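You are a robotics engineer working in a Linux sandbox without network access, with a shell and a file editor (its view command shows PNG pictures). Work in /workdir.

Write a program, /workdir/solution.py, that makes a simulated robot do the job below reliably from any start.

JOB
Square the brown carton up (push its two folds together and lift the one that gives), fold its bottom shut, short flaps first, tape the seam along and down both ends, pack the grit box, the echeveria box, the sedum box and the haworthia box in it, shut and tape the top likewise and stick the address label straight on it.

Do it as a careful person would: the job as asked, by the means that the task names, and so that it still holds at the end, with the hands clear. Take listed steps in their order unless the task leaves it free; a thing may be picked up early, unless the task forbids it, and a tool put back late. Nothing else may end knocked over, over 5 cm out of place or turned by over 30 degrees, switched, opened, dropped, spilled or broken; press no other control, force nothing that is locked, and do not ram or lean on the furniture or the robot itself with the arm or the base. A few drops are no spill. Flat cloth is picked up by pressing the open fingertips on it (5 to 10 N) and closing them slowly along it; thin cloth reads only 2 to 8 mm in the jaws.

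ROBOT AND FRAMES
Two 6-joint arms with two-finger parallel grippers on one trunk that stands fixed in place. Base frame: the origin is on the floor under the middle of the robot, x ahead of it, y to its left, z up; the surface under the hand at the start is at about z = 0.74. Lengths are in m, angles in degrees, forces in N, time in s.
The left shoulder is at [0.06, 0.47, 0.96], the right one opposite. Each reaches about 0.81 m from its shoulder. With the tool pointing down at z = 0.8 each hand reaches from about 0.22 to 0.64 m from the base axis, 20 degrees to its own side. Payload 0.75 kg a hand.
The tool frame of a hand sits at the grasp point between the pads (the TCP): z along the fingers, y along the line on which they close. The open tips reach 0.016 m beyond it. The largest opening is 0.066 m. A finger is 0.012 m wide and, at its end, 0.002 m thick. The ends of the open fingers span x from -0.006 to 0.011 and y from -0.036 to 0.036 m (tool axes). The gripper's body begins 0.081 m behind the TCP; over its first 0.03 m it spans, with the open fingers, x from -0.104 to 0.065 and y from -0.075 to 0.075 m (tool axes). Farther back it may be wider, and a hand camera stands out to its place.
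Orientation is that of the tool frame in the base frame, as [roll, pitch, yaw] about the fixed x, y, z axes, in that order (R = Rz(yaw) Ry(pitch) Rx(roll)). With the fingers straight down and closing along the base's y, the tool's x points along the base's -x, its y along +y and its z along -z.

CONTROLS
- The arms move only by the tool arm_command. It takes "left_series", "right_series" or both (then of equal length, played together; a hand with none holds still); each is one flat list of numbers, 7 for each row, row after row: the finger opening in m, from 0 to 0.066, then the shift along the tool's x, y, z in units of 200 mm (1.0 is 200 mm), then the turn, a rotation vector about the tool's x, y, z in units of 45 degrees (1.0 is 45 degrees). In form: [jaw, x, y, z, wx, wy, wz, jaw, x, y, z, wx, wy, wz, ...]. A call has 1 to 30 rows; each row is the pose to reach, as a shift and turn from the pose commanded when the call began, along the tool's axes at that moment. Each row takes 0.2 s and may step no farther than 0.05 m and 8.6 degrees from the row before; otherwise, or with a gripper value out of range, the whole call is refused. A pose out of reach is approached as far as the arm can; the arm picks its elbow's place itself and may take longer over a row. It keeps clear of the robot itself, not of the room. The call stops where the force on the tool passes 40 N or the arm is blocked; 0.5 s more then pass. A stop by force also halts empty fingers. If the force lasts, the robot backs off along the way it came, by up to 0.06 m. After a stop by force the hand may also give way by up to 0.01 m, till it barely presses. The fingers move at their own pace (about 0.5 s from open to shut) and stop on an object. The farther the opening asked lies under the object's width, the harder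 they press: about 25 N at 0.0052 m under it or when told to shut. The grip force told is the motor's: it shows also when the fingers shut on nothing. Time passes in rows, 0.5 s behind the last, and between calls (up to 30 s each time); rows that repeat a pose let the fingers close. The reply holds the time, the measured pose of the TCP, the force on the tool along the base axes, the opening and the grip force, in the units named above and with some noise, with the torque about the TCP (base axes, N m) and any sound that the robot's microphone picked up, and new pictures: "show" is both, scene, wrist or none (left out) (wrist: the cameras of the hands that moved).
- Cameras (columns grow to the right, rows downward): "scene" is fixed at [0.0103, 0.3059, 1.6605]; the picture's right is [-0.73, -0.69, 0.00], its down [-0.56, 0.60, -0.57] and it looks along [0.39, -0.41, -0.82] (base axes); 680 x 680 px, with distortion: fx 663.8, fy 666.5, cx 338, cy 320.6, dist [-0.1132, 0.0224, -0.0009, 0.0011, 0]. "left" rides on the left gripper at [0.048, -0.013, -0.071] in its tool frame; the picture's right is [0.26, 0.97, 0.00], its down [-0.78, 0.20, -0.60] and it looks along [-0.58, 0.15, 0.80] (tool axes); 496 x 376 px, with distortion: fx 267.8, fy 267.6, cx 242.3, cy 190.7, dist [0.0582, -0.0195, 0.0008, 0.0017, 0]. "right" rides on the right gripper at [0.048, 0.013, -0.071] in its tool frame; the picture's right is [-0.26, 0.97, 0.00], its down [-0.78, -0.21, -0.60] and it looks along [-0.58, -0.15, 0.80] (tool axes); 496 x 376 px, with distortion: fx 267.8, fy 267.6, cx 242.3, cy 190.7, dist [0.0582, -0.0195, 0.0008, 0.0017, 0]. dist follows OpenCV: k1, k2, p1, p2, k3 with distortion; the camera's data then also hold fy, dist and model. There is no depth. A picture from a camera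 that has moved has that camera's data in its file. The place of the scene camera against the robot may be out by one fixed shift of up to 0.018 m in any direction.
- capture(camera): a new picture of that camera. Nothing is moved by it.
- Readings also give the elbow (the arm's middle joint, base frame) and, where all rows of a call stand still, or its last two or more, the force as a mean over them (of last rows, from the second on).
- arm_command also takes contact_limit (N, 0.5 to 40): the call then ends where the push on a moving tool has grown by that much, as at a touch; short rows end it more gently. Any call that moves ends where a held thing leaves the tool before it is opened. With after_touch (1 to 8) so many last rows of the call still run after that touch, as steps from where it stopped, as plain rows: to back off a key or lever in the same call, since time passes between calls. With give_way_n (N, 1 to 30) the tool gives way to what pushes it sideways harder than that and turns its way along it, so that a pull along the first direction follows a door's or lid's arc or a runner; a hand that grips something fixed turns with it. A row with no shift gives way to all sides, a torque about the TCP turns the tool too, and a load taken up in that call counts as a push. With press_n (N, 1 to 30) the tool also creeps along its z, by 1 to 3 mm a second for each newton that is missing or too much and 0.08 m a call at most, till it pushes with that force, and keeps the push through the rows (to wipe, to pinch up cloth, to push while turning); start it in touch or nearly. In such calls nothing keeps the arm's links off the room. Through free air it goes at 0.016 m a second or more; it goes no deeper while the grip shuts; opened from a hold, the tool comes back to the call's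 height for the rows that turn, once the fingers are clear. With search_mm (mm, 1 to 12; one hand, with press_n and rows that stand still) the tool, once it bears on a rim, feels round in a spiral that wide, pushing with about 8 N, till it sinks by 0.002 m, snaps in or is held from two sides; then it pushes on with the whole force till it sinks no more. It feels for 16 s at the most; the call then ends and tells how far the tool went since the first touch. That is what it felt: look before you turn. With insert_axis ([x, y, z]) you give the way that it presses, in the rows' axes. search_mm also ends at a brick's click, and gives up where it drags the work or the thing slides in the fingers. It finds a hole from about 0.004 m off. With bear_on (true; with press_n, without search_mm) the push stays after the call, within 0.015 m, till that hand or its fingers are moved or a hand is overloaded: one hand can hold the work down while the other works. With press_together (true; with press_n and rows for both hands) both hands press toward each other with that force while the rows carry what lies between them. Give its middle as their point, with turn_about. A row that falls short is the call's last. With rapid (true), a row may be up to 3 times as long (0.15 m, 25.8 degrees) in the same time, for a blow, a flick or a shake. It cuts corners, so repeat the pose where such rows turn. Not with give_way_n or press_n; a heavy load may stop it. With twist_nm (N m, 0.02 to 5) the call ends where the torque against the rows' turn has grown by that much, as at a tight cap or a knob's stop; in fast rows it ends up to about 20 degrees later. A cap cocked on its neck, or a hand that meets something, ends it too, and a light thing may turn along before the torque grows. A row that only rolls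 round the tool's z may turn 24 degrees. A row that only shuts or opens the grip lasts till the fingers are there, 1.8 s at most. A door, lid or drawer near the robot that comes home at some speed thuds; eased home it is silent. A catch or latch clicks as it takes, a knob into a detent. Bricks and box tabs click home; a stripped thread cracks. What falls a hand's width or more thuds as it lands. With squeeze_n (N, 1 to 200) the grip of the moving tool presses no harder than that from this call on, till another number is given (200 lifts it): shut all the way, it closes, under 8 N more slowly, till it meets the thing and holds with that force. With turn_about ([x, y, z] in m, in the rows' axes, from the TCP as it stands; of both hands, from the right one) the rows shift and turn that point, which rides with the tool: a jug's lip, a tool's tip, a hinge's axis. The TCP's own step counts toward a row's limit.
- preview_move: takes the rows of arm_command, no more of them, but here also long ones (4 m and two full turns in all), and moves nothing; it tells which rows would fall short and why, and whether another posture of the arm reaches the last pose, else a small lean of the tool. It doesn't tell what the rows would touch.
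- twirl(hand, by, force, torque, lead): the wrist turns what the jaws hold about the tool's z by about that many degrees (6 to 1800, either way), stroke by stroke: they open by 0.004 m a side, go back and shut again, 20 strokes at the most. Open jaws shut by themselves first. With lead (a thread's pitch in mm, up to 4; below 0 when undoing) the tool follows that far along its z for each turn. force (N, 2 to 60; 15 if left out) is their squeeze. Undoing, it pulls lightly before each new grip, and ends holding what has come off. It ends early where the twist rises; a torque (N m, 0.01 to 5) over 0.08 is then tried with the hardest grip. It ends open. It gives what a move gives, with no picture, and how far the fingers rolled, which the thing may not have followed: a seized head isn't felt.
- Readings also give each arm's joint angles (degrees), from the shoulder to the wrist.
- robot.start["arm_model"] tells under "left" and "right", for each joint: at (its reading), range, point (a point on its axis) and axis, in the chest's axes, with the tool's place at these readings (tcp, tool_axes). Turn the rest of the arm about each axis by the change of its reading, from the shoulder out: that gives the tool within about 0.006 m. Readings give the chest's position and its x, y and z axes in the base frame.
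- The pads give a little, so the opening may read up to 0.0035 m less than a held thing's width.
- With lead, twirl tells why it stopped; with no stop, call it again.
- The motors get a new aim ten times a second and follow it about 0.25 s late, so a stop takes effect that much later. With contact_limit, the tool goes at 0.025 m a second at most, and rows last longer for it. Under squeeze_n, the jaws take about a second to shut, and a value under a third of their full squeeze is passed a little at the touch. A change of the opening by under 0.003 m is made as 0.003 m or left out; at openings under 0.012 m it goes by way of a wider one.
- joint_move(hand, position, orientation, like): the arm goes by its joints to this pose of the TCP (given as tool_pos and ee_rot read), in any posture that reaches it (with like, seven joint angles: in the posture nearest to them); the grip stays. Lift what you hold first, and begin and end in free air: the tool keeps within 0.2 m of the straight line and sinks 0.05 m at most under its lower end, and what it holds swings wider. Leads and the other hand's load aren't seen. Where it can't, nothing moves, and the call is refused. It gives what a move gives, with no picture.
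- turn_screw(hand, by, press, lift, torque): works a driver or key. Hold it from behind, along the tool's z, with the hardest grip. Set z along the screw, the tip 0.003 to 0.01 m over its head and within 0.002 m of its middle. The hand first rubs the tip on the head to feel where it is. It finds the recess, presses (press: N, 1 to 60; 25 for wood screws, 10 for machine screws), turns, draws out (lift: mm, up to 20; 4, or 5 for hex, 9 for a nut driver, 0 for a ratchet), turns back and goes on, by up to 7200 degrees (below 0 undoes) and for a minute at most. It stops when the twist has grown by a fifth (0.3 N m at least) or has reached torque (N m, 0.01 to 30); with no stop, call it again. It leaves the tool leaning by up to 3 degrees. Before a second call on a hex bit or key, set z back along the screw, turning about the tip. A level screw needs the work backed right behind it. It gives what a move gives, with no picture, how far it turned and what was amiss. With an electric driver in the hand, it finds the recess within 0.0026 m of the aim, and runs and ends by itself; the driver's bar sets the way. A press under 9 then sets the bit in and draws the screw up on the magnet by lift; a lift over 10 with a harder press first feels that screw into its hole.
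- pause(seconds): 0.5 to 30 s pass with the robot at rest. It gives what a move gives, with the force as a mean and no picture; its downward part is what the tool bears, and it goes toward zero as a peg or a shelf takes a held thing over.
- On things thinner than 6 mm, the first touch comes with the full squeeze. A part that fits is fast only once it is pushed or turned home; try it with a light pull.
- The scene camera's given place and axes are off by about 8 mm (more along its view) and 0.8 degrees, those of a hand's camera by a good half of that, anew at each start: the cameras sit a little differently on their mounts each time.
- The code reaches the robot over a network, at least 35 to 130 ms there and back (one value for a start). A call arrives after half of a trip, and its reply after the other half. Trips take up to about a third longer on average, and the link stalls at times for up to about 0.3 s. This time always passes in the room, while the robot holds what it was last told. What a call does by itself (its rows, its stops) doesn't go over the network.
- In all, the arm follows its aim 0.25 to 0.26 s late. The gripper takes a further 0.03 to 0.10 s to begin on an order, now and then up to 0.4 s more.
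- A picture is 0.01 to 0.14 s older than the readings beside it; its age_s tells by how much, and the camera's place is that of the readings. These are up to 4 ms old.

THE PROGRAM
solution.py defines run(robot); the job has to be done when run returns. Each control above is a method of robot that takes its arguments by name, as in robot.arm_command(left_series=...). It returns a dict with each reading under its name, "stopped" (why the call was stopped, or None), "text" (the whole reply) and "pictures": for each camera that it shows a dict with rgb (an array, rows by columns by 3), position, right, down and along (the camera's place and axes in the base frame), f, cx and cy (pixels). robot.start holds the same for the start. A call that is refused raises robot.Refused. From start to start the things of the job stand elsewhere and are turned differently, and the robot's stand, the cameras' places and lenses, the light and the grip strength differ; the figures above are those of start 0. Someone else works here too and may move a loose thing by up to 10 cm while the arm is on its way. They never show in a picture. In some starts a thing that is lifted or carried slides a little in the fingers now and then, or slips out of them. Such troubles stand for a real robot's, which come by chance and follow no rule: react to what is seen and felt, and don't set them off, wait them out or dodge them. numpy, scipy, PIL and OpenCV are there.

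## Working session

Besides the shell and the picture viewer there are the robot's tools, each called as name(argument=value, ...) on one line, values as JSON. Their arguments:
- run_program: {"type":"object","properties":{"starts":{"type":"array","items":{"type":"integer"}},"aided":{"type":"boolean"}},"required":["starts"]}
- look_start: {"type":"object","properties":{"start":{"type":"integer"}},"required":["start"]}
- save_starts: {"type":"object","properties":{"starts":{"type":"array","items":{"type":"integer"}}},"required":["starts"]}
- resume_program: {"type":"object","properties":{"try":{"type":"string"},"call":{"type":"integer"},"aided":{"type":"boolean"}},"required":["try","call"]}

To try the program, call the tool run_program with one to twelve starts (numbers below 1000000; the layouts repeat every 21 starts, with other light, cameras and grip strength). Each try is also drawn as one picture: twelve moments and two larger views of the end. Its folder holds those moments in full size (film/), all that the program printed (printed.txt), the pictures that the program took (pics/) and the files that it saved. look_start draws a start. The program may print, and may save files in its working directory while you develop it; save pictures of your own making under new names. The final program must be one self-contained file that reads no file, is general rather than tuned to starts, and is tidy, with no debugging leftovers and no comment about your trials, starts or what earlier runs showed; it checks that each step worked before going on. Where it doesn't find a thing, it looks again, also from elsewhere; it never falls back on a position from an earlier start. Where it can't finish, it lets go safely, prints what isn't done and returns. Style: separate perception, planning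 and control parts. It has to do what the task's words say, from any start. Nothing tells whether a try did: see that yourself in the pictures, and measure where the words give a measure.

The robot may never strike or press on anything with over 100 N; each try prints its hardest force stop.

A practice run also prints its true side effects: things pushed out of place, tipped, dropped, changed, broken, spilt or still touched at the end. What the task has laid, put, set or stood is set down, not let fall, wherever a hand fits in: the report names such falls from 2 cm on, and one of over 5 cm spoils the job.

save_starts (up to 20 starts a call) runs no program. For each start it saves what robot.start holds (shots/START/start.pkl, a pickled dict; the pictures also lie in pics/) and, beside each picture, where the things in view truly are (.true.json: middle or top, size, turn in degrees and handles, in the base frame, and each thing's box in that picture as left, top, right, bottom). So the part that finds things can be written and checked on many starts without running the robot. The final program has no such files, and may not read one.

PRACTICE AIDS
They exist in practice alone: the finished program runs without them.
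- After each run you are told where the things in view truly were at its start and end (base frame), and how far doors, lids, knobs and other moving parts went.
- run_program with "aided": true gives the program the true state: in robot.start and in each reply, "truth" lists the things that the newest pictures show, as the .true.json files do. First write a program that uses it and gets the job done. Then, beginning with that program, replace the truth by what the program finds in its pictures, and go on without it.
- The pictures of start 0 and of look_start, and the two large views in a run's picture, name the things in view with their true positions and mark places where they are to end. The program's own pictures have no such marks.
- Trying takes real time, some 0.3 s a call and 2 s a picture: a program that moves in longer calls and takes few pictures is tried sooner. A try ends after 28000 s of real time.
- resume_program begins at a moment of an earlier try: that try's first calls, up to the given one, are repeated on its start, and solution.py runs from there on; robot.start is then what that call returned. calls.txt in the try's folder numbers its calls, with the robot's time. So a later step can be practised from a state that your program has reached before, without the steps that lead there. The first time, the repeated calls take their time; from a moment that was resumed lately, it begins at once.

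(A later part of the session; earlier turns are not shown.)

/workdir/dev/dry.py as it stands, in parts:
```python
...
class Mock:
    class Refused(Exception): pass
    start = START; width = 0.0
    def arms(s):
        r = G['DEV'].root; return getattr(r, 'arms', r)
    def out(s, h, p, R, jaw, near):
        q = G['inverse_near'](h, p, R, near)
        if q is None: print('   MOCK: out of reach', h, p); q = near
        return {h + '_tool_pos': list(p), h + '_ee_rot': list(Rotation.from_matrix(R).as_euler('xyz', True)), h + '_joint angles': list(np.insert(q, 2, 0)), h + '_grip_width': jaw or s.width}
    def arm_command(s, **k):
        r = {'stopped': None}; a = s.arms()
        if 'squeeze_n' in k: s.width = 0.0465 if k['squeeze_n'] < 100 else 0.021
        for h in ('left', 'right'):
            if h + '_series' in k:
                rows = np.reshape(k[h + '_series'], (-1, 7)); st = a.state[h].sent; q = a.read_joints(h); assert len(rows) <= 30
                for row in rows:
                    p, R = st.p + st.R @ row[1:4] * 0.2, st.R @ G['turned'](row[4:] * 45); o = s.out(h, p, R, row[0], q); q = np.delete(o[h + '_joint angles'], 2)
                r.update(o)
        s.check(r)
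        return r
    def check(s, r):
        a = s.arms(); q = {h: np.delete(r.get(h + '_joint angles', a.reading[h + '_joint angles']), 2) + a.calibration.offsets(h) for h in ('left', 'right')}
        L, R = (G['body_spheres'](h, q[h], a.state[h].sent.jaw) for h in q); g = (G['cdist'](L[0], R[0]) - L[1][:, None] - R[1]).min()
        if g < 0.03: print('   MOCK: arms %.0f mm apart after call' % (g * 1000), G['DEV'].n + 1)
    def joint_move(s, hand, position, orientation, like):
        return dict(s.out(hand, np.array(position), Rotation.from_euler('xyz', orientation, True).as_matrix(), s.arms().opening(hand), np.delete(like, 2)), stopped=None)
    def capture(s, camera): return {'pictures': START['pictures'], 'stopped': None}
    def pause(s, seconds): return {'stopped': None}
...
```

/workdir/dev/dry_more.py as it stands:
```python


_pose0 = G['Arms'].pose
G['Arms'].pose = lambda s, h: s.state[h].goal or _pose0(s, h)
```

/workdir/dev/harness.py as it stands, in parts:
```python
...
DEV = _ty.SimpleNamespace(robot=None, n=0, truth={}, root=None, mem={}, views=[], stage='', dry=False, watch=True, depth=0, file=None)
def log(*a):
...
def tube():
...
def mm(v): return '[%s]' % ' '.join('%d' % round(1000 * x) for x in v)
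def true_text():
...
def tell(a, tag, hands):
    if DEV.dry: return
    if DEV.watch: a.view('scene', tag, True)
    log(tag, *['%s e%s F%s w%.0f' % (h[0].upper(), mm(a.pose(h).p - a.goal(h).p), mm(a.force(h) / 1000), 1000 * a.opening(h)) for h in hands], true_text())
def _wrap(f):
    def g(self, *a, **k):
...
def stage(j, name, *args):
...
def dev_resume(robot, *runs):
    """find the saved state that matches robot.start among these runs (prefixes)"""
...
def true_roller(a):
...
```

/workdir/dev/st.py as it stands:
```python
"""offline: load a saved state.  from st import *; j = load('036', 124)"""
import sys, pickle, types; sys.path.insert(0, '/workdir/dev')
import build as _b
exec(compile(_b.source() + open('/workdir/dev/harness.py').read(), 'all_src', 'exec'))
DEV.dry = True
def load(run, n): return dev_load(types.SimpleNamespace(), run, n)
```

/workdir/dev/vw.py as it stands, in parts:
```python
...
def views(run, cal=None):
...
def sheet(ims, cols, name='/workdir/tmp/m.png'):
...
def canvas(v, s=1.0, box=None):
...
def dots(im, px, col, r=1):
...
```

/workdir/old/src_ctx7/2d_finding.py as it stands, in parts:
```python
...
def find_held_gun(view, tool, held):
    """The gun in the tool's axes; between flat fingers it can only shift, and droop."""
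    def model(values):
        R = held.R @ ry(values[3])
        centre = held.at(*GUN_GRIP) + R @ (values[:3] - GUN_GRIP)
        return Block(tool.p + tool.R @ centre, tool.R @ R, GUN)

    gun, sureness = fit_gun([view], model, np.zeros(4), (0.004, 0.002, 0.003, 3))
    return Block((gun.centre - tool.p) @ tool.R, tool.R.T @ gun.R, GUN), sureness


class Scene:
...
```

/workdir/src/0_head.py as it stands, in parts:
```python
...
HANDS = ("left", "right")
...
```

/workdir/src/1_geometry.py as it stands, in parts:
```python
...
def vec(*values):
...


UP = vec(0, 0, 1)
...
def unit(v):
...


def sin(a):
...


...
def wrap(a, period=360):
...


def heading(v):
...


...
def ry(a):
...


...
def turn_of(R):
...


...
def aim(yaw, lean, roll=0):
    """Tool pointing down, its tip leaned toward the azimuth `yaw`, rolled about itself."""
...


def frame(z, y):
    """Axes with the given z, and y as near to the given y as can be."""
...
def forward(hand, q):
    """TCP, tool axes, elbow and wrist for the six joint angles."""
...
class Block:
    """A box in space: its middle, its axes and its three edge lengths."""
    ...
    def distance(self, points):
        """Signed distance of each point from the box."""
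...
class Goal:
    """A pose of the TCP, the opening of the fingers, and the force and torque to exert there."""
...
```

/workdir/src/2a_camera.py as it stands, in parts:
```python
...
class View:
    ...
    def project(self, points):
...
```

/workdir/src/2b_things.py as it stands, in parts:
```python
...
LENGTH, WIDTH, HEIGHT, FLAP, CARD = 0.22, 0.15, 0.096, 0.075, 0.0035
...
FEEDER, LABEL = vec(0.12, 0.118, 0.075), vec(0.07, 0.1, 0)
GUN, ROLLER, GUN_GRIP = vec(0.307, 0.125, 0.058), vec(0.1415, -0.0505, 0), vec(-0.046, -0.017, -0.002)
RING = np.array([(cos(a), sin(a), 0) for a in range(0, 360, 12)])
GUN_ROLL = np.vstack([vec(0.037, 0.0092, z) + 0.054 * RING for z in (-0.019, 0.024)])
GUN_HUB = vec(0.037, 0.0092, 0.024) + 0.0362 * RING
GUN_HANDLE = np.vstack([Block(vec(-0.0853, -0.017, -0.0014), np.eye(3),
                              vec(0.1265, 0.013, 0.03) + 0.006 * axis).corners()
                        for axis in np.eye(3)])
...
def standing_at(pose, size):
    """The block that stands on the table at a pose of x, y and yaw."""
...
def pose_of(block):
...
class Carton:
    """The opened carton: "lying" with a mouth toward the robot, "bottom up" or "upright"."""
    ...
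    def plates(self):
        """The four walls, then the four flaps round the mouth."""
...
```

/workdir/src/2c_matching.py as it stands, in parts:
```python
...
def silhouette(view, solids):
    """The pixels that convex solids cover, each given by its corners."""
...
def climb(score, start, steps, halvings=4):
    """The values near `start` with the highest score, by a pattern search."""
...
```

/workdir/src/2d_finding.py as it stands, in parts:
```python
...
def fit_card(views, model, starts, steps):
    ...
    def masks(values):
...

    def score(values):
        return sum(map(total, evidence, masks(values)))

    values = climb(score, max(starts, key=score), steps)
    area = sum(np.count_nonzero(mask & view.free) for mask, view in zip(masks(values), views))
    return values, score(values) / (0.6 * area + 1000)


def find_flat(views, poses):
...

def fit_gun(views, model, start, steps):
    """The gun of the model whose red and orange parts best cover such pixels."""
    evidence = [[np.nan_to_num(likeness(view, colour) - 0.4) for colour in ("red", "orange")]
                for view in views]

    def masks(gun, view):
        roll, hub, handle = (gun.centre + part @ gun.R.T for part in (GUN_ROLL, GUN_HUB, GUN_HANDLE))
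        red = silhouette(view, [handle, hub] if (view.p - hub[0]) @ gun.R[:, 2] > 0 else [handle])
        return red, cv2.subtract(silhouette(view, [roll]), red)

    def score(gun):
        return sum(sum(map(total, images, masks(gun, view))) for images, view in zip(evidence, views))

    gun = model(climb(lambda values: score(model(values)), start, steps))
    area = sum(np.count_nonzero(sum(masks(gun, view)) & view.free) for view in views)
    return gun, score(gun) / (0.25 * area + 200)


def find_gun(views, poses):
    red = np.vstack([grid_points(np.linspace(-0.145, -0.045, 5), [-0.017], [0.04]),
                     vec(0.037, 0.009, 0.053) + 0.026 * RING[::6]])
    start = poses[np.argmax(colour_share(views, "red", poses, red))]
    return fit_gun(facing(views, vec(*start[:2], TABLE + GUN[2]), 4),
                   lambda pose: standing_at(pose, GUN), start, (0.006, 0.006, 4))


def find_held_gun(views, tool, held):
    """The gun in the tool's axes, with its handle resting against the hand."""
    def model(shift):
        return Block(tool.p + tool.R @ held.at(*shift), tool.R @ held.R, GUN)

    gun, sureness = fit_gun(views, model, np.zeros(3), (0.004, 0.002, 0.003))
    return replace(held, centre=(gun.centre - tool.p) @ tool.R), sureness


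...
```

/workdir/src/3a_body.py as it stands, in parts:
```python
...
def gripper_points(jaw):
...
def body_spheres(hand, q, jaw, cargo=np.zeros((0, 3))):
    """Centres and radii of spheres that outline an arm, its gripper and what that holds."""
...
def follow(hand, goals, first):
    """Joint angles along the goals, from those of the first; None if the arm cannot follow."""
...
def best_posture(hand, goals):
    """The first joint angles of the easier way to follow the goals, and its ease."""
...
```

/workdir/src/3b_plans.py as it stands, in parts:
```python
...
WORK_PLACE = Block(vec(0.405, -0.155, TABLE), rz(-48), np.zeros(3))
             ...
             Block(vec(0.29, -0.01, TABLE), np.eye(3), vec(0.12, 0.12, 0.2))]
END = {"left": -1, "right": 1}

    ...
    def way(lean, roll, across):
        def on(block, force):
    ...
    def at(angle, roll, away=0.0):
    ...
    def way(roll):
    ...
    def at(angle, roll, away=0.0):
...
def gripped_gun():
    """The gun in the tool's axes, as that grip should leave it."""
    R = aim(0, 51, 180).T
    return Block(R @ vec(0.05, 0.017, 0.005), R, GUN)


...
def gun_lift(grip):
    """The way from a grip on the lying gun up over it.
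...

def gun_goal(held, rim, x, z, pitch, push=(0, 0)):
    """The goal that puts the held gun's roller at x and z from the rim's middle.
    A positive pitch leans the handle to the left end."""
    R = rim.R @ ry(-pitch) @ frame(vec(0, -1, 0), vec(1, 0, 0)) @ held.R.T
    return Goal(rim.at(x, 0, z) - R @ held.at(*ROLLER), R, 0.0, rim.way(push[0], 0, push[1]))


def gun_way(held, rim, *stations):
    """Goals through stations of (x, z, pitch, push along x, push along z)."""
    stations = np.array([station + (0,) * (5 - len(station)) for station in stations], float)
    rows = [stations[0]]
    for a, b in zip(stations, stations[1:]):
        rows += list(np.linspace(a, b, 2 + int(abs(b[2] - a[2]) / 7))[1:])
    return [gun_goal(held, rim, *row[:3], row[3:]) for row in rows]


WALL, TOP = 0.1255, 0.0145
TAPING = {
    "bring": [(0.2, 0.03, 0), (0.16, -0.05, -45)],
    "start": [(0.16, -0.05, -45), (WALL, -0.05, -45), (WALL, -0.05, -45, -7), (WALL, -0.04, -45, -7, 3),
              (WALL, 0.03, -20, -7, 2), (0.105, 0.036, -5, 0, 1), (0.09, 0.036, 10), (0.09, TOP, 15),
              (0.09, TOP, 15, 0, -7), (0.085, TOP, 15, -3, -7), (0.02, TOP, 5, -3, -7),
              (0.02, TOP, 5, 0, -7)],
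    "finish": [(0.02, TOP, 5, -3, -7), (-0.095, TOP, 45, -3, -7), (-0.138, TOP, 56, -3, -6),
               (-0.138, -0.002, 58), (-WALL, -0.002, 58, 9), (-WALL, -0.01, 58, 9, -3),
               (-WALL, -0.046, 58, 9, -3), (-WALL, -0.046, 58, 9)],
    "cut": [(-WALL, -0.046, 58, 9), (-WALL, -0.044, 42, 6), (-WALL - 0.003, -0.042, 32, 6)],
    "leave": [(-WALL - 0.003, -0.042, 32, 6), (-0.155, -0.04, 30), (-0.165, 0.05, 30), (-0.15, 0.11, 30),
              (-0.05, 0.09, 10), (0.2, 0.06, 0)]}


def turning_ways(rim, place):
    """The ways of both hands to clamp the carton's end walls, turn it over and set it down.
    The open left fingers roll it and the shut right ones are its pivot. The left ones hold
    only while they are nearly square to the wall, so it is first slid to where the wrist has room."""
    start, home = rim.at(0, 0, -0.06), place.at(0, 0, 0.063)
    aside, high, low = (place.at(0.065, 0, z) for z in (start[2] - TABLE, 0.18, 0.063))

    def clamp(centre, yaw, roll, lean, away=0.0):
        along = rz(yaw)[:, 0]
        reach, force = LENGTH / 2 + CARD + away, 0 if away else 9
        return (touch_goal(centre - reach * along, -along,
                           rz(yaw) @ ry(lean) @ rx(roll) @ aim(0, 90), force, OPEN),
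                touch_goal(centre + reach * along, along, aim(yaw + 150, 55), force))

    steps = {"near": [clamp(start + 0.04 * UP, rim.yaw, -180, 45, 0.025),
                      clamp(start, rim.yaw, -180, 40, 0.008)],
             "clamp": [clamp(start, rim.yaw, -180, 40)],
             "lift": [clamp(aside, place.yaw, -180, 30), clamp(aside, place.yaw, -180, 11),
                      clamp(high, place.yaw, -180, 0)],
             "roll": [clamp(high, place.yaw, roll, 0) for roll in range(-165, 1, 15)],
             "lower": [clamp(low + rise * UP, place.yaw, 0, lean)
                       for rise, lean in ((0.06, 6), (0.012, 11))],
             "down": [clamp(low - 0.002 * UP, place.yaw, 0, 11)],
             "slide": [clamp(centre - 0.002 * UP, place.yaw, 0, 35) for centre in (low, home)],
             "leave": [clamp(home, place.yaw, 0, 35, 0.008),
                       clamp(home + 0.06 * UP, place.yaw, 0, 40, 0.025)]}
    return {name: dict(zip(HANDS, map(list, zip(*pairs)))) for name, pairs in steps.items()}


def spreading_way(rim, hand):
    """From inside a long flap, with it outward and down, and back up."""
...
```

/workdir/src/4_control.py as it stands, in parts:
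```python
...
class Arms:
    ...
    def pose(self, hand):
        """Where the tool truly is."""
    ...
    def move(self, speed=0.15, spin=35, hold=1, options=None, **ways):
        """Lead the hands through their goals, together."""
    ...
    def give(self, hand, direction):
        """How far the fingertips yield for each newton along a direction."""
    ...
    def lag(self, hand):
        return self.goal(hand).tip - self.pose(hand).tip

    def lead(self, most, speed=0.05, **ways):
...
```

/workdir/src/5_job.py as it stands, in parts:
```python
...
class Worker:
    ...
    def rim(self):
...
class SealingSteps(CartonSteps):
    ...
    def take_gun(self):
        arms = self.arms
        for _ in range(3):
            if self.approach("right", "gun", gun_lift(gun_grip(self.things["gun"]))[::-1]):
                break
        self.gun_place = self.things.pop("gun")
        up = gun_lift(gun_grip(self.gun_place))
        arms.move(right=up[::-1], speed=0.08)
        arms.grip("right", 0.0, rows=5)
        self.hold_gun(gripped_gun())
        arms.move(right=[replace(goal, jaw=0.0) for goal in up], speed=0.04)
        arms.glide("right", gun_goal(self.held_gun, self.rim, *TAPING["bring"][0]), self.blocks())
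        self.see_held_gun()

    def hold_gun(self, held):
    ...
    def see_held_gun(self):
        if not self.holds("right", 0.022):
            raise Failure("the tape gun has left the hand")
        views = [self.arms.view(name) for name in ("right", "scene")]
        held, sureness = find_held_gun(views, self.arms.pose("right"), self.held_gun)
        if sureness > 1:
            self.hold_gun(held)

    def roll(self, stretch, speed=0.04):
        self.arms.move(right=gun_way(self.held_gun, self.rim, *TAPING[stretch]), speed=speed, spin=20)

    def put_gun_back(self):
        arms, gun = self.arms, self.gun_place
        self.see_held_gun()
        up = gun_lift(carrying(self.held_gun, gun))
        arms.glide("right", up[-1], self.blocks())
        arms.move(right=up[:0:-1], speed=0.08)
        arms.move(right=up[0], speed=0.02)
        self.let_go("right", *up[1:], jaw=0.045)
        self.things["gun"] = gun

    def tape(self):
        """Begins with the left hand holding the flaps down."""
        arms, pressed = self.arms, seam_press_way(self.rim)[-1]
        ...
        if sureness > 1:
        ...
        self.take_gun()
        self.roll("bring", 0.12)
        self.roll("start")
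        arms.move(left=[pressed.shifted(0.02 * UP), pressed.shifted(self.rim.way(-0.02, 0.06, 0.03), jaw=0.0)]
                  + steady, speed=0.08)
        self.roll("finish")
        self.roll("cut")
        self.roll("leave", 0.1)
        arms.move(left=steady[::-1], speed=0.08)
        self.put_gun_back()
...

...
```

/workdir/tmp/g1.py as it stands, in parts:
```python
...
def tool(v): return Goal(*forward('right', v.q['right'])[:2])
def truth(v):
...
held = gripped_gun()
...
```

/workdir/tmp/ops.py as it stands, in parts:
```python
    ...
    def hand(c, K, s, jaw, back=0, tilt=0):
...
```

View /workdir/tmp/m.png

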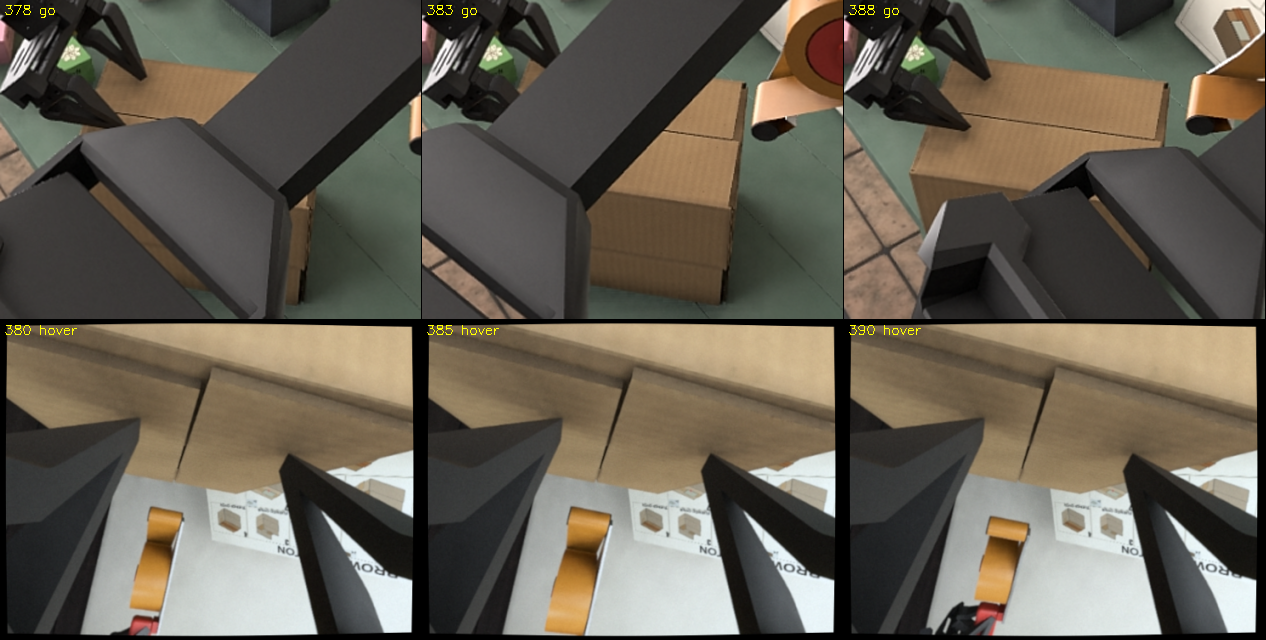

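```bash
cd /workdir; python3 - <<'E'
def sub(f, a, b):
    s = open(f).read(); assert s.count(a) == 1, (f, a, s.count(a)); open(f, 'w').write(s.replace(a, b))
sub('src/2b_things.py', '''GUN_HUB =''', '''GUN_TAPE = [np.vstack([ROLLER + z * UP + 0.0125 * RING for z in (-0.019, 0.024)]),
            np.array([(x, y, z) for x, y in ((0.131, -0.056), (0.085, 0.0335)) for z in (-0.019, 0.024)])]
GUN_HUB =''')
sub('src/2b_things.py', 'vec(0.1415, -0.0505, 0), vec', 'vec(0.1415, -0.0505, 0.002), vec')
sub('src/2b_things.py', 'ROLLER + z * UP + 0.0125 * RING for z in (-0.019, 0.024)', 'ROLLER + z * UP + 0.0125 * RING for z in (-0.021, 0.022)')
sub('src/2d_finding.py', '''        roll, hub, handle = (gun.centre + part @ gun.R.T for part in (GUN_ROLL, GUN_HUB, GUN_HANDLE))
        red = silhouette(view, [handle, hub] if (view.p - hub[0]) @ gun.R[:, 2] > 0 else [handle])
        return red, cv2.subtract(silhouette(view, [roll]), red)
''', '''        hub, handle, *tape = (gun.centre + part @ gun.R.T
                              for part in (GUN_HUB, GUN_HANDLE, GUN_ROLL, *GUN_TAPE))
        red = silhouette(view, [handle, hub] if (view.p - hub[0]) @ gun.R[:, 2] > 0 else [handle])
        return red, cv2.subtract(silhouette(view, tape), red)
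''')
sub('src/2d_finding.py', '''    """The gun in the tool's axes, with its handle resting against the hand."""
    def model(shift):
        return Block(tool.p + tool.R @ held.at(*shift), tool.R @ held.R, GUN)

    gun, sureness = fit_gun(views, model, np.zeros(3), (0.004, 0.002, 0.003))
    return replace(held, centre=(gun.centre - tool.p) @ tool.R), sureness
''', '''    """The gun in the tool's axes; between flat fingers it can only shift, and droop."""
    def model(values):
        R = held.R @ ry(values[3])
        centre = held.at(*values[:3]) + (held.R - R) @ vec(0.07, 0, 0)
        return Block(tool.p + tool.R @ centre, tool.R @ R, GUN)

    starts = [vec(0, 0, -0.116 * sin(droop), droop) for droop in range(-15, 16, 5)]
    gun, sureness = fit_gun(views, model, starts, (0.004, 0.003, 0.004, 3))
    return Block((gun.centre - tool.p) @ tool.R, tool.R.T @ gun.R, GUN), sureness
''')
sub('src/2d_finding.py', 'def fit_gun(views, model, start, steps):', 'def fit_gun(views, model, starts, steps):')
sub('src/2d_finding.py', '''    def score(gun):
        return sum(sum(map(total, images, masks(gun, view))) for images, view in zip(evidence, views))

    gun = model(climb(lambda values: score(model(values)), start, steps))
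    area = sum(np.count_nonzero(sum(masks(gun, view)) & view.free) for view in views)
    return gun, score(gun) / (0.25 * area + 200)
''', '''    def score(values):
        return sum(sum(map(total, images, masks(model(values), view)))
                   for images, view in zip(evidence, views))

    values = climb(score, max(starts, key=score), steps)
    area = sum(np.count_nonzero(sum(masks(model(values), view)) & view.free) for view in views)
    return model(values), score(values) / (0.25 * area + 200)
''')
sub('src/2d_finding.py', 'lambda pose: standing_at(pose, GUN), start, (0.006, 0.006, 4))', 'lambda pose: standing_at(pose, GUN), [start], (0.006, 0.006, 4))')
E
cat > tmp/g5.py <<'E'
from vw import *
exec(open('tmp/g1.py').read().split("V = {")[0])
V = {v.meta['n']: v for v in views('064')}; ims = []
for a, b in ((380, 378), (385, 383), (390, 388)):
    P = tool(V[a]); T = truth(V[b])
    for vs in ([V[a]], [V[b]], [V[a], V[b]]):
        B, s = find_held_gun(vs, P, held)
        print(a, [v.name for v in vs], 'gun axes', mm((B.at(*ROLLER) - T.at(*ROLLER)) @ T.R), mm((B.at(0.037, 0.009, 0) - T.at(0.037, 0.009, 0)) @ T.R), turn_of(T.R.T @ B.R).round(1), mm(B.at(*GUN_GRIP)), round(s, 2))
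    for v in (V[a], V[b]):
        G = Block(P.p + P.R @ B.centre, P.R @ B.R, GUN); c = np.clip(v.project(G.at(0.07, 0, 0)).astype(int), 95, np.array(v.rgb.shape[1::-1]) - 95)
        im, pr = canvas(v, 2.0, (c[0] - 95, c[1] - 95, c[0] + 95, c[1] + 95)); dots(im, pr(G.centre + np.vstack([GUN_ROLL, GUN_HUB, *GUN_TAPE]) @ G.R.T), (0, 0, 255)); ims.append(im)
sheet(ims[::2] + ims[1::2], 3)
E
./py tmp/g5.py
```

```text
380 ['left'] gun axes [-5 15 3] [-5 15 2] [-0.  -0.5 -0.2] [-2 -12 -4] 1.21
380 ['scene'] gun axes [4 4 1] [4 4 -2] [-0.  -1.9 -0.2] [-1 -1 8] 1.61
380 ['left', 'scene'] gun axes [0 2 3] [0 2 2] [-0.  -0.5 -0.2] [1 0 1] 1.49
385 ['left'] gun axes [-6 -6 2] [-6 -6 2] [ 0.  -0.2  0.1] [-1 9 -3] 1.28
385 ['scene'] gun axes [1 3 -3] [1 3 -1] [-0.   1.1  0.1] [2 0 3] 1.03
385 ['left', 'scene'] gun axes [-3 2 1] [-3 2 2] [-0.   0.5  0.1] [2 1 -2] 1.18
390 ['left'] gun axes [-3 -4 0] [-3 -4 1] [ 0.   0.5 -0.2] [0 6 0] 1.13
390 ['scene'] gun axes [-4 1 12] [-3 2 9] [-0.  -1.5 -0.2] [5 0 -4] 0.25
390 ['left', 'scene'] gun axes [-7 3 0] [-7 3 1] [ 0.   0.5 -0.2] [-2 -1 -4] 1.08
```

View /workdir/tmp/m.png

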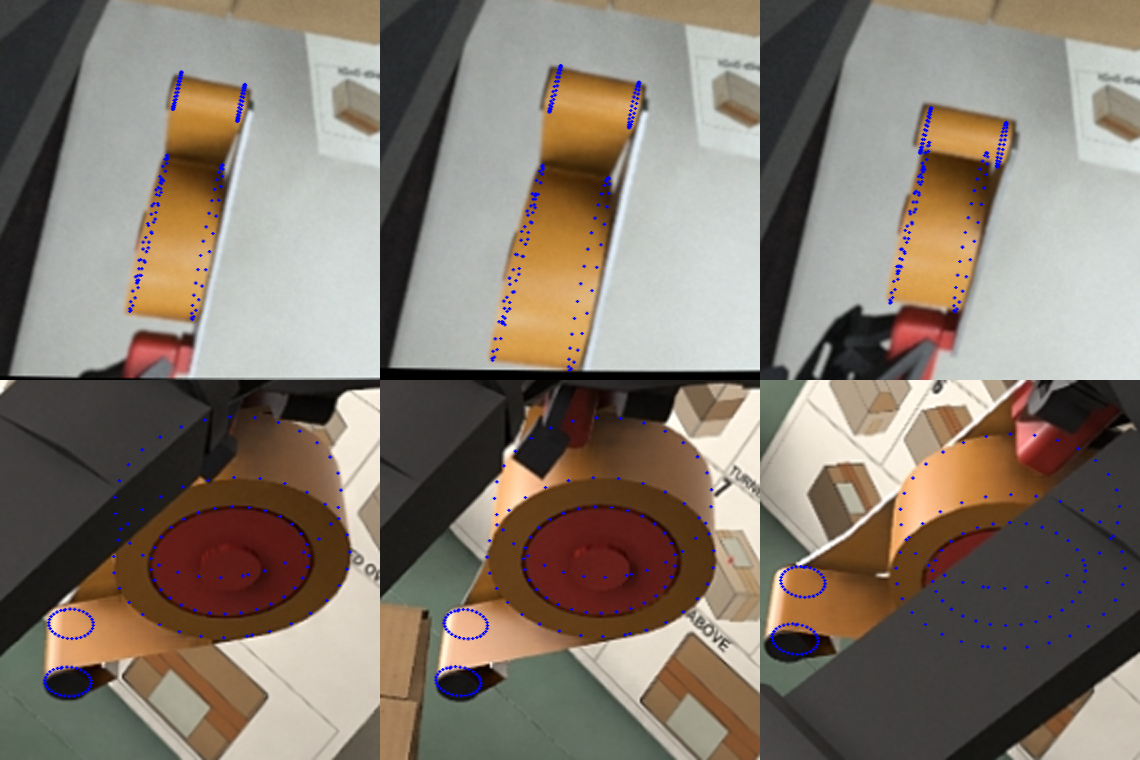

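```bash
cd /workdir; python3 - <<'E'
def sub(f, a, b):
    s = open(f).read(); assert s.count(a) == 1, (f, a, s.count(a)); open(f, 'w').write(s.replace(a, b))
sub('src/2b_things.py', 'vec(0.1415, -0.0505, 0.002), vec', 'vec(0.1415, -0.0505, 0), vec')
sub('src/2b_things.py', '(-0.021, 0.022)', '(-0.023, 0.024)')
s = open('src/2b_things.py').read().replace('(-0.019, 0.024)', '(-0.023, 0.024)'); open('src/2b_things.py', 'w').write(s)
sub('src/2d_finding.py', 'centre = held.at(*values[:3]) + (held.R - R) @ vec(0.07, 0, 0)', '''shift = np.clip(values[:3], (-0.04, -0.005, -0.05), (0.04, 0.005, 0.05))
        centre = held.at(*shift) + (held.R - R) @ vec(0.07, 0, 0)''')
sub('src/3b_plans.py', '''    R = aim(0, 51, 180).T
    return Block(R @ vec(0.05, 0.017, 0.005), R, GUN)''', '''    R = aim(0, 53, 180).T
    return Block(-R @ GUN_GRIP, R, GUN)''')
sub('src/3b_plans.py', '"bring": [(0.2, 0.03, 0), (0.16, -0.05, -45)]', '"bring": [(0.16, 0.05, 0), (0.19, 0.02, -8), (0.16, -0.05, -45)]')
sub('src/5_job.py', '''        views = [self.arms.view(name) for name in ("right", "scene")]
        held, sureness = find_held_gun(views, self.arms.pose("right"), self.held_gun)
''', '''        views = [self.arms.view(name) for name in ("left", "scene")]
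        held, sureness = find_held_gun(views, self.arms.pose("right"), gripped_gun())
''')
E
./py tmp/g5.py | grep "'left', 'sc"
cat > tmp/e.py <<'E'
DRY = ('063_start10/', 376)
def trial(robot):
    j = dev_resume(robot, '063'); a = j.arms; DEV.stage = 'x'
    def go(*st, speed=0.04):
        a.move(right=gun_way(j.held_gun, j.rim, *st), speed=speed, spin=20)
        if not DEV.dry: log('     ', st[-1], true_roller(a))
    go((0.16, 0.05, 0), speed=0.1); j.see_held_gun()
    go(*TAPING['bring'], speed=0.1)
    go((WALL, -0.05, -45)); go((WALL, -0.05, -45, -7))
    log('give', a.give('right', j.rim.R[:, 0]), a.give('right', UP))
    for z, p in ((-0.04, -45), (-0.03, -41.5), (-0.02, -38), (-0.01, -34), (0, -31), (0.01, -27), (0.02, -23), (0.03, -20)):
        go((WALL, z, p, -7, 3))
E
./go 13 3
```

```text
380 ['left', 'scene'] gun axes [-3 1 6] [-3 2 5] [-0.  -0.7 -0.2] [2 1 -3] 1.39
385 ['left', 'scene'] gun axes [-5 2 3] [-5 1 4] [-0.   0.7  0.1] [2 1 -5] 1.12
390 ['left', 'scene'] gun axes [-8 5 2] [-8 5 2] [-0.  -0.3 -0.2] [-3 -3 -4] 1.01
  File "/workdir/solution.py", line 2239, in see_held_gun
    raise Failure("the tape gun has left the hand")
<run_path>.Failure: the tape gun has left the hand
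```

```bash
cd /workdir; sed -i 's/start = START; width = 0.0/start = START; width = 0.021/' dev/dry.py; ./go 13 3
```

```text
end at call 391 real 0 s
dry run ok, calls up to 391
```

resume_program(try="063_start10", call=376, aided=true)

```text
start 10: the program ran to its end; ended at 497 s after 27 calls; force stops 0; side effects: plant carton back bottom is still touched; plant carton front bottom is still touched; post gun is still touched; picture: runs/065_start10/film.png
truly, at the start (base frame, m): brown carton middle [0.44, -0.105, 0.742], turned -76.0 degrees; grit box middle [0.581, 0.243, 0.756], turned -111.0 degrees; brown carton inside top [0.399, -0.115, 0.818], turned -76.0 degrees; echeveria box middle [0.383, 0.095, 0.76], turned -169.0 degrees; sedum box middle [0.444, 0.252, 0.76], turned 82.0 degrees; haworthia box middle [0.525, 0.133, 0.76], turned 48.0 degrees; address label middle [0.667, 0.105, 0.815], turned -87.0 degrees; brown carton left bottom flap middle [0.352, -0.091, 0.748], turned to 0.0 degrees (shut 90.0, open 0.0); brown carton front bottom flap middle [0.356, -0.126, 0.742], turned to 0.0 degrees (shut 90.0, open 0.0); brown carton left wall middle [0.432, -0.071, 0.748], turned to 2.0 degrees (shut 90.0, open 0.0); brown carton left top flap middle [0.512, -0.051, 0.748], turned to 0.0 degrees (shut 90.0, open 0.0); brown carton back bottom flap middle [0.392, -0.271, 0.751], turned to 0.0 degrees (shut 90.0, open 0.0); brown carton front top flap middle [0.524, -0.084, 0.742], turned to 0.0 degrees (shut 90.0, open 0.0); brown carton back wall middle [0.476, -0.25, 0.751], turned to 178.0 degrees (shut 90.0, open 0.0); brown carton right bottom flap middle [0.405, -0.304, 0.744], turned to -0.0 degrees (shut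 90.0, open 0.0); brown carton right wall middle [0.485, -0.285, 0.744], turned to 2.0 degrees (shut 90.0, open 0.0)
truly, at the end (base frame, m): brown carton middle [0.354, -0.217, 0.864], turned -47.0 degrees; grit box middle [0.581, 0.243, 0.756], turned -111.0 degrees; brown carton inside top [0.41, -0.164, 0.906], turned -47.0 degrees; echeveria box middle [0.379, 0.141, 0.76], turned -180.0 degrees; haworthia box middle [0.344, 0.259, 0.76], turned 60.0 degrees; address label middle [0.667, 0.105, 0.815], turned -87.0 degrees; brown carton left bottom flap middle [0.358, -0.107, 0.908], turned to 90.0 degrees (shut 90.0, open 0.0); brown carton left wall middle [0.331, -0.081, 0.864], turned to 92.4 degrees (shut 90.0, open 0.0); red tape gun middle [0.553, -0.294, 1.05], turned 136.0 degrees; brown carton back bottom flap middle [0.433, -0.133, 0.912], turned to 90.3 degrees (shut 90.0, open 0.0); brown carton front bottom flap middle [0.382, -0.191, 0.912], turned to 90.3 degrees (shut 90.0, open 0.0); brown carton back wall middle [0.461, -0.107, 0.864], turned to 87.6 degrees (shut 90.0, open 0.0); brown carton right bottom flap middle [0.457, -0.217, 0.908], turned to 90.0 degrees (shut 90.0, open 0.0); brown carton front top flap middle [0.355, -0.216, 0.778], turned to 2.4 degrees (shut 90.0, open 0.0); brown carton right wall middle [0.484, -0.243, 0.864], turned to 92.4 degrees (shut 90.0, open 0.0); carton leaflet middle [0.81, -0.201, 0.873], turned -96.0 degrees
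truly, parts that move: brown carton left bottom flap turns from 90 (shut) to 0 (open) degrees: 0 at the start, 0 to 90 on the way, 90 at the end; brown carton front bottom flap turns from 90 (shut) to 0 (open) degrees: 0 at the start, 0 to 90.3 on the way, 90.3 at the end; brown carton left wall turns from 90 (shut) to 0 (open) degrees: 2 at the start, 2 to 92.4 on the way, 92.4 at the end; brown carton left top flap turns from 90 (shut) to 0 (open) degrees: 0 at the start, 0 to 0 on the way, 0 at the end; brown carton back bottom flap turns from 90 (shut) to 0 (open) degrees: 0 at the start, 0 to 90.3 on the way, 90.3 at the end; brown carton front top flap turns from 90 (shut) to 0 (open) degrees: 0 at the start, 0 to 2.4 on the way, 2.4 at the end; brown carton back wall turns from 90 (shut) to 0 (open) degrees: 178 at the start, 87.6 to 178 on the way, 87.6 at the end; brown carton right bottom flap turns from 90 (shut) to 0 (open) degrees: -0 at the start, -0 to 90 on the way, 90 at the end
end at call 403 real 44 s
```

```bash
cd /workdir; ./lg 065 | cut -d'|' -f1
```

```text
376 resumed (np.float64(0.3999999999999915), '063_start10/', 376)
378 go R e[1 0 -2] F[9 1 0] w22 
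378 (0.16, 0.05, 0) roller true [164 0 47] est [161 0 48] tool [117 36 150]
381 find_held_gun roller [114 36 146] was [114 34 149] sure 1.25 true [116 37 150] True
383 go R e[0 0 5] F[-11 2 -4] w22 
383 (0.16, -0.05, -45) roller true [162 0 -54] est [161 0 -46] tool [120 34 153]
385 go R e[0 -2 -5] F[11 -2 -4] w22 
385 (0.1255, -0.05, -45) roller true [126 2 -61] est [126 -1 -54] tool [118 35 155]
387 go R e[-2 4 -1] F[14 -6 -5] w22 
387 (0.1255, -0.05, -45, -7) roller true [126 1 -65] est [121 0 -51] tool [121 27 156]
387 give 0.0033088035092798634 0.0022667051120469177
389 go R e[-3 9 1] F[3 -4 -8] w23 
389 (0.1255, -0.04, -45, -7, 3) roller true [125 5 -58] est [114 2 -35] tool [120 16 158]
390 ODD arm_command {'heard': 'rip'}
391 go R e[-3 10 2] F[13 -4 -5] w23 
391 (0.1255, -0.03, -41.5, -7, 3) roller true [127 7 -48] est [113 5 -23] tool [121 13 158]
392 ODD arm_command {'heard': 'rip'}
393 go R e[-3 12 2] F[11 -4 -5] w23 
393 (0.1255, -0.02, -38, -7, 3) roller true [127 8 -37] est [111 5 -13] tool [121 13 157]
395 go R e[-3 13 3] F[14 -4 -4] w23 
395 (0.1255, -0.01, -34, -7, 3) roller true [126 9 -26] est [109 6 -2] tool [121 14 158]
397 go R e[-3 14 3] F[12 -3 -3] w23 
397 (0.1255, 0, -31, -7, 3) roller true [125 9 -14] est [108 6 7] tool [121 16 157]
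398 ODD arm_command {'heard': 'rip'}
399 go R e[-4 14 3] F[12 -3 -3] w23 
399 (0.1255, 0.01, -27, -7, 3) roller true [125 10 -3] est [107 7 17] tool [121 16 157]
401 go R e[-7 20 5] F[11 -2 0] w23 
401 (0.1255, 0.02, -23, -7, 3) roller true [119 12 11] est [99 9 30] tool [120 16 157]
403 go R e[-10 26 4] F[5 0 -4] w22 
403 (0.1255, 0.03, -20, -7, 3) roller true [95 11 28] est [90 9 40] tool [121 33 156]
```

```bash
cd /workdir; python3 - <<'E'
def sub(f, a, b):
    s = open(f).read(); assert s.count(a) == 1, (f, a, s.count(a)); open(f, 'w').write(s.replace(a, b))
s = open('src/3b_plans.py').read()
a, b = s.index('def gun_goal('), s.index('def turning_ways(')
s = s[:a] + '''def gun_goal(held, rim, x, z, pitch, push=(0, 0)):
    """The goal that puts the held gun's roller at x and z from the rim's middle. A positive
    pitch leans the handle to the left end. Under a push the gun rocks in the fingers."""
    axes = rim.R @ ry(-pitch) @ frame(vec(0, -1, 0), vec(1, 0, 0))
    push = rim.way(push[0], 0, push[1])
    roller = held.at(*(ROLLER - GUN_PLAY * math.tanh(push @ axes[:, 1] / 2)))
    R = axes @ held.R.T
    return Goal(rim.at(x, 0, z) - R @ roller, R, 0.0, push)


def gun_way(held, rim, *stations):
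    """Goals through stations of (x, z, pitch, push along x, push along z)."""
    stations = np.array([station + (0,) * (5 - len(station)) for station in stations], float)
    rows = [stations[0]]
    for a, b in zip(stations, stations[1:]):
        rows += list(np.linspace(a, b, 2 + int(abs(b[2] - a[2]) / 7))[1:])
    return [gun_goal(held, rim, *row[:3], row[3:]) for row in rows]


WALL, TOP = 0.1255, 0.0155
TAPING = {
    "bring": [(0.16, 0.05, 0), (0.19, 0.02, -8), (0.16, -0.052, -45)],
    "start": [(WALL, -0.052, -45), (WALL, -0.052, -45, -5.5)],
    "climb": [(WALL, -0.045, -45, -5.5, 1), (WALL, 0.024, -24, -5.5, 1), (0.1, 0.03, -10),
              (0.094, 0.03, 10), (0.094, TOP, 15), (0.094, TOP, 15, 0, -6)],
    "first half": [(0.094, TOP, 15, 0, -6), (0.088, TOP, 15, -1.5, -6), (0.02, TOP, 5, -1.5, -6)],
    "second half": [(0.02, TOP, 5, -1.5, -6), (-0.095, TOP, 45, -1.5, -6), (-0.14, TOP, 55, -1.5, -5),
                    (-0.14, -0.004, 58), (-WALL, -0.004, 58), (-WALL, -0.01, 58, 6)],
    "descend": [(-WALL, -0.015, 58, 6, -1), (-WALL, -0.056, 58, 6, -1), (-WALL, -0.056, 58, 6)],
    "cut": [(-WALL, -0.056, 58, 6), (-WALL, -0.056, 42, 4), (-WALL - 0.003, -0.054, 32, 4)],
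    "leave": [(-0.155, -0.04, 30), (-0.165, 0.05, 30), (-0.15, 0.11, 30), (-0.05, 0.09, 10)]}


''' + s[b:]
open('src/3b_plans.py', 'w').write(s)
sub('src/3b_plans.py', 'END = {"left"', 'GUN_PLAY = vec(0.0035, 0.019, 0)\nEND = {"left"')
sub('src/5_job.py', '''    def roll(self, stretch, speed=0.04):
        self.arms.move(right=gun_way(self.held_gun, self.rim, *TAPING[stretch]), speed=speed, spin=20)
''', '''    def roll(self, lane, stretch, speed=0.04):
        self.arms.move(right=gun_way(self.held_gun, lane, *TAPING[stretch]), speed=speed, spin=20)

    def roll_and_feel(self, lane, stretch):
        """Roll, and return the lane as it lies by the face that the roller has come to press on."""
        self.roll(lane, stretch)
        goal, moved = self.arms.goal("right"), 0.0
        along = unit(goal.push)
        for _ in range(3):
            step = np.clip(moved - self.arms.lag("right") @ along, -0.015, 0.02) - moved
            if abs(step) < 0.002:
                break
            moved += step
            self.arms.move(right=replace(goal, p=goal.p + moved * along), speed=0.03)
        return replace(lane, centre=lane.centre + moved * along)
''')
sub('src/5_job.py', '''        self.see_held_gun()
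        up = gun_lift(carrying''', '''        up = gun_lift(carrying''')
sub('src/5_job.py', '''        self.roll("bring", 0.12)
        self.roll("start")
''', '''        self.roll(self.rim, "bring", 0.12)
        lane = self.roll_and_feel(self.rim, "start")
        lane = self.roll_and_feel(lane, "climb")
        self.roll(lane, "first half")
''')
sub('src/5_job.py', '''        self.roll("finish")
        self.roll("cut")
        self.roll("leave", 0.1)
''', '''        lane = self.roll_and_feel(lane, "second half")
        self.roll(lane, "descend")
        self.roll(lane, "cut")
        self.roll(lane, "leave", 0.1)
''')
sub('src/4_control.py', '''        return self.goal(hand).tip - self.pose(hand).tip
''', '''        """How far the point that pushes is behind its goal."""
        goal, pose = self.goal(hand), self.pose(hand)
        return goal.p - pose.p + (goal.R - pose.R) @ self.load[hand].point
''')
sub('dev/harness.py', "true_text())\ndef _wrap", "true_roller(a) if tag.startswith('roll') else true_text())\ndef _wrap")
E
cat > tmp/e.py <<'E'
DRY = ('061_start10/', 353)
def trial(robot):
    j = dev_resume(robot, '061')
    stage(j, 'tape')
E
./go 13 3
```

```text
end at call 400 real 1 s
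dry run ok, calls up to 400
```

```bash
cd /workdir; cat > tmp/s1.py <<'E'
from st import *
c = Carton('upright', pose_of(WORK_PLACE)); rim = c.rim
for hand in HANDS:
    way = spreading_way(rim, hand); q, e = best_posture(hand, way); path = follow(hand, way, q); print(hand, 'ease', e)
    for g, q in zip(way, path):
        P, r = body_spheres(hand, q, 0.0)
        d = [(pl.distance(P) - r) for pl in c.plates()[4:]]
        print(mm((g.tip - rim.centre) @ rim.R), q.round(), [mm([x.min()]) + mm((P[x.argmin()] - g.p) @ g.R) for x in d if x.min() < 0.012])
E
./py tmp/s1.py; ./py tmp/v.py 063 3 0.85 473 476 484; grep -n "def spreading_way" -A18 old/src_ctx4/3b_plans.py
```

```text
left ease 11.026948665861582
[20 52 116] [ 60.  54.  33. -16.  51.  -8.] []
[20 52 66] [ 60.  54.  42. -18.  42.  -4.] ['[10][13 8 1]']
[20 68 66] [ 59.  53.  44. -17.  41.  -6.] ['[0][13 1 1]']
[20 76 65] [ 58.  52.  45. -17.  40.  -6.] ['[-1][-3 2 16]']
[20 83 62] [ 57.  52.  46. -16.  39.  -7.] ['[-1][19 -15 -19]']
[20 90 59] [ 57.  52.  47. -16.  38.  -8.] ['[1][25 -23 -39]']
[20 96 55] [ 56.  52.  48. -15.  37.  -8.] ['[3][31 -31 -59]']
[20 102 50] [ 55.  52.  49. -15.  36.  -9.] ['[4][-14 -15 -19]']
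[20 107 44] [ 55.  52.  50. -15.  35.  -9.] ['[8][-14 -15 -19]']
[20 76 64] [ 58.  52.  45. -17.  40.  -6.] ['[-2][-4 0 16]']
[20 76 124] [ 58.  52.  35. -14.  50. -10.] []
right ease 9.925937167242864
[15 -54 112] [  30.   14.   91. -160.  -79.  -16.] []
[15 -54 62] [  30.   18.   96. -159.  -71.  -19.] ['[11][-8 8 1]']
[15 -70 62] [  30.   15.  100. -159.  -70.  -20.] ['[0][-4 -2 16]']
[14 -82 59] [  30.   13.  104. -159.  -69.  -21.] ['[-1][8 0 16]']
[14 -93 54] [  29.   12.  107. -159.  -67.  -22.] ['[4][13 -8 1]']
[13 -103 47] [  29.   11.  110. -159.  -66.  -23.] ['[7][19 15 -19]']
[13 -110 38] [  29.   11.  112. -158.  -64.  -24.] ['[11][25 23 -39]']
[13 -116 28] [  29.   11.  114. -158.  -62.  -25.] []
[13 -120 18] [  28.   11.  116. -157.  -60.  -26.] []
[14 -89 56] [  29.   12.  106. -159.  -68.  -22.] ['[-1][13 -1 1]']
[14 -89 116] [  29.    8.   99. -160.  -78.  -18.] []
213:def spreading_way(rim, hand):
214-    """From inside a long flap, with it outward and down, and back up."""
215-    side, most = -END[hand], 45 if hand == "left" else 72
216-    R = aim(rim.yaw + 5, 45, 30) if hand == "left" else aim(rim.yaw + 180, 20, -90)
217-
218-    def at(angle, away=0.0):
219-        normal = rim.way(0, -side * cos(angle), sin(angle))
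220-        reach = np.interp(angle, (0, 60), (0.062, 0.052))
221-        point = rim.at(0.015, side * (WIDTH / 2 + reach * sin(angle)), reach * cos(angle))
222-        return touch_goal(point + normal * (CARD / 2 + away), normal, R,
223-                          0 if away else np.interp(angle, (0, 24), (0, 6)))
224-
225-    return ([at(0, 0.016).shifted(0.05 * UP), at(0, 0.016)]
226-            + [at(angle) for angle in np.linspace(0, most, 7)]
227-            + [at(0.4 * most, 0.01), at(0.4 * most, 0.01).shifted(0.06 * UP)])
228-
229-
230-LABEL_SIDE, LABEL_BITE = 0.035, 0.013
231-
```

View /workdir/tmp/m.png

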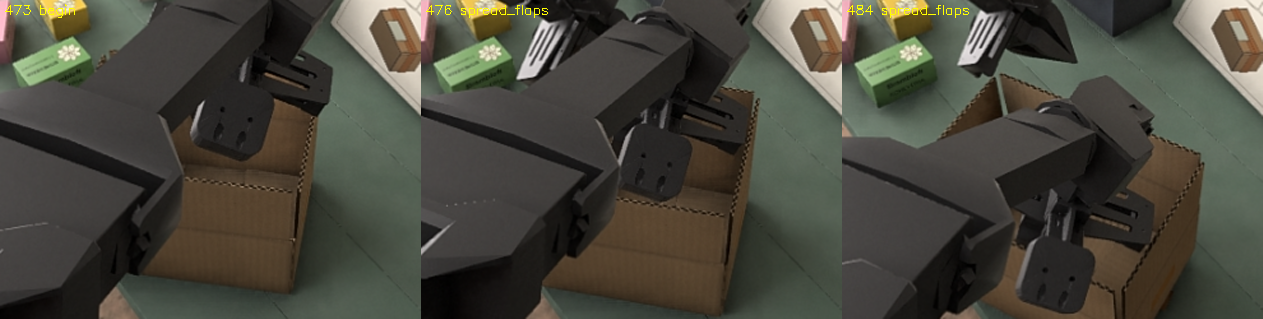

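```bash
cd /workdir; cat > tmp/s2.py <<'E'
from vw import *
V = {v.meta['n']: v for v in views('063')}; ims = []
def truec(v):
    DEV.truth = v.meta['truth']; c, K = tube(); return Carton('upright', vec(c[0], c[1], wrap(heading(K[:, 0]) + 48, 180) - 48))
for n in (471, 472, 473, 476):
    v = V[n]; box = None
    if v.name == 'scene': c = v.project(vec(0.42, -0.12, 0.9)).astype(int); box = (c[0] - 165, c[1] - 125, c[0] + 165, c[1] + 125)
    im, pr = canvas(v, 1.25 if box is None else 1.88, box)
    for pl in truec(v).plates()[4:]: dots(im, pr(np.linspace(pl.at(0, -pl.size[1] / 2, FLAP / 2), pl.at(0, pl.size[1] / 2, FLAP / 2), 15)), (0, 0, 255), 1.5)
    for h in HANDS:
        p, R = forward(h, v.q[h])[:2]
        if h != v.name: dots(im, pr(p + gripper_points(0.0) @ R.T), (255, 0, 0) if h == 'left' else (0, 255, 0), 1.5)
    ims.append(im)
sheet(ims, 2)
E
./py tmp/s2.py
```

```text
(no output)
```

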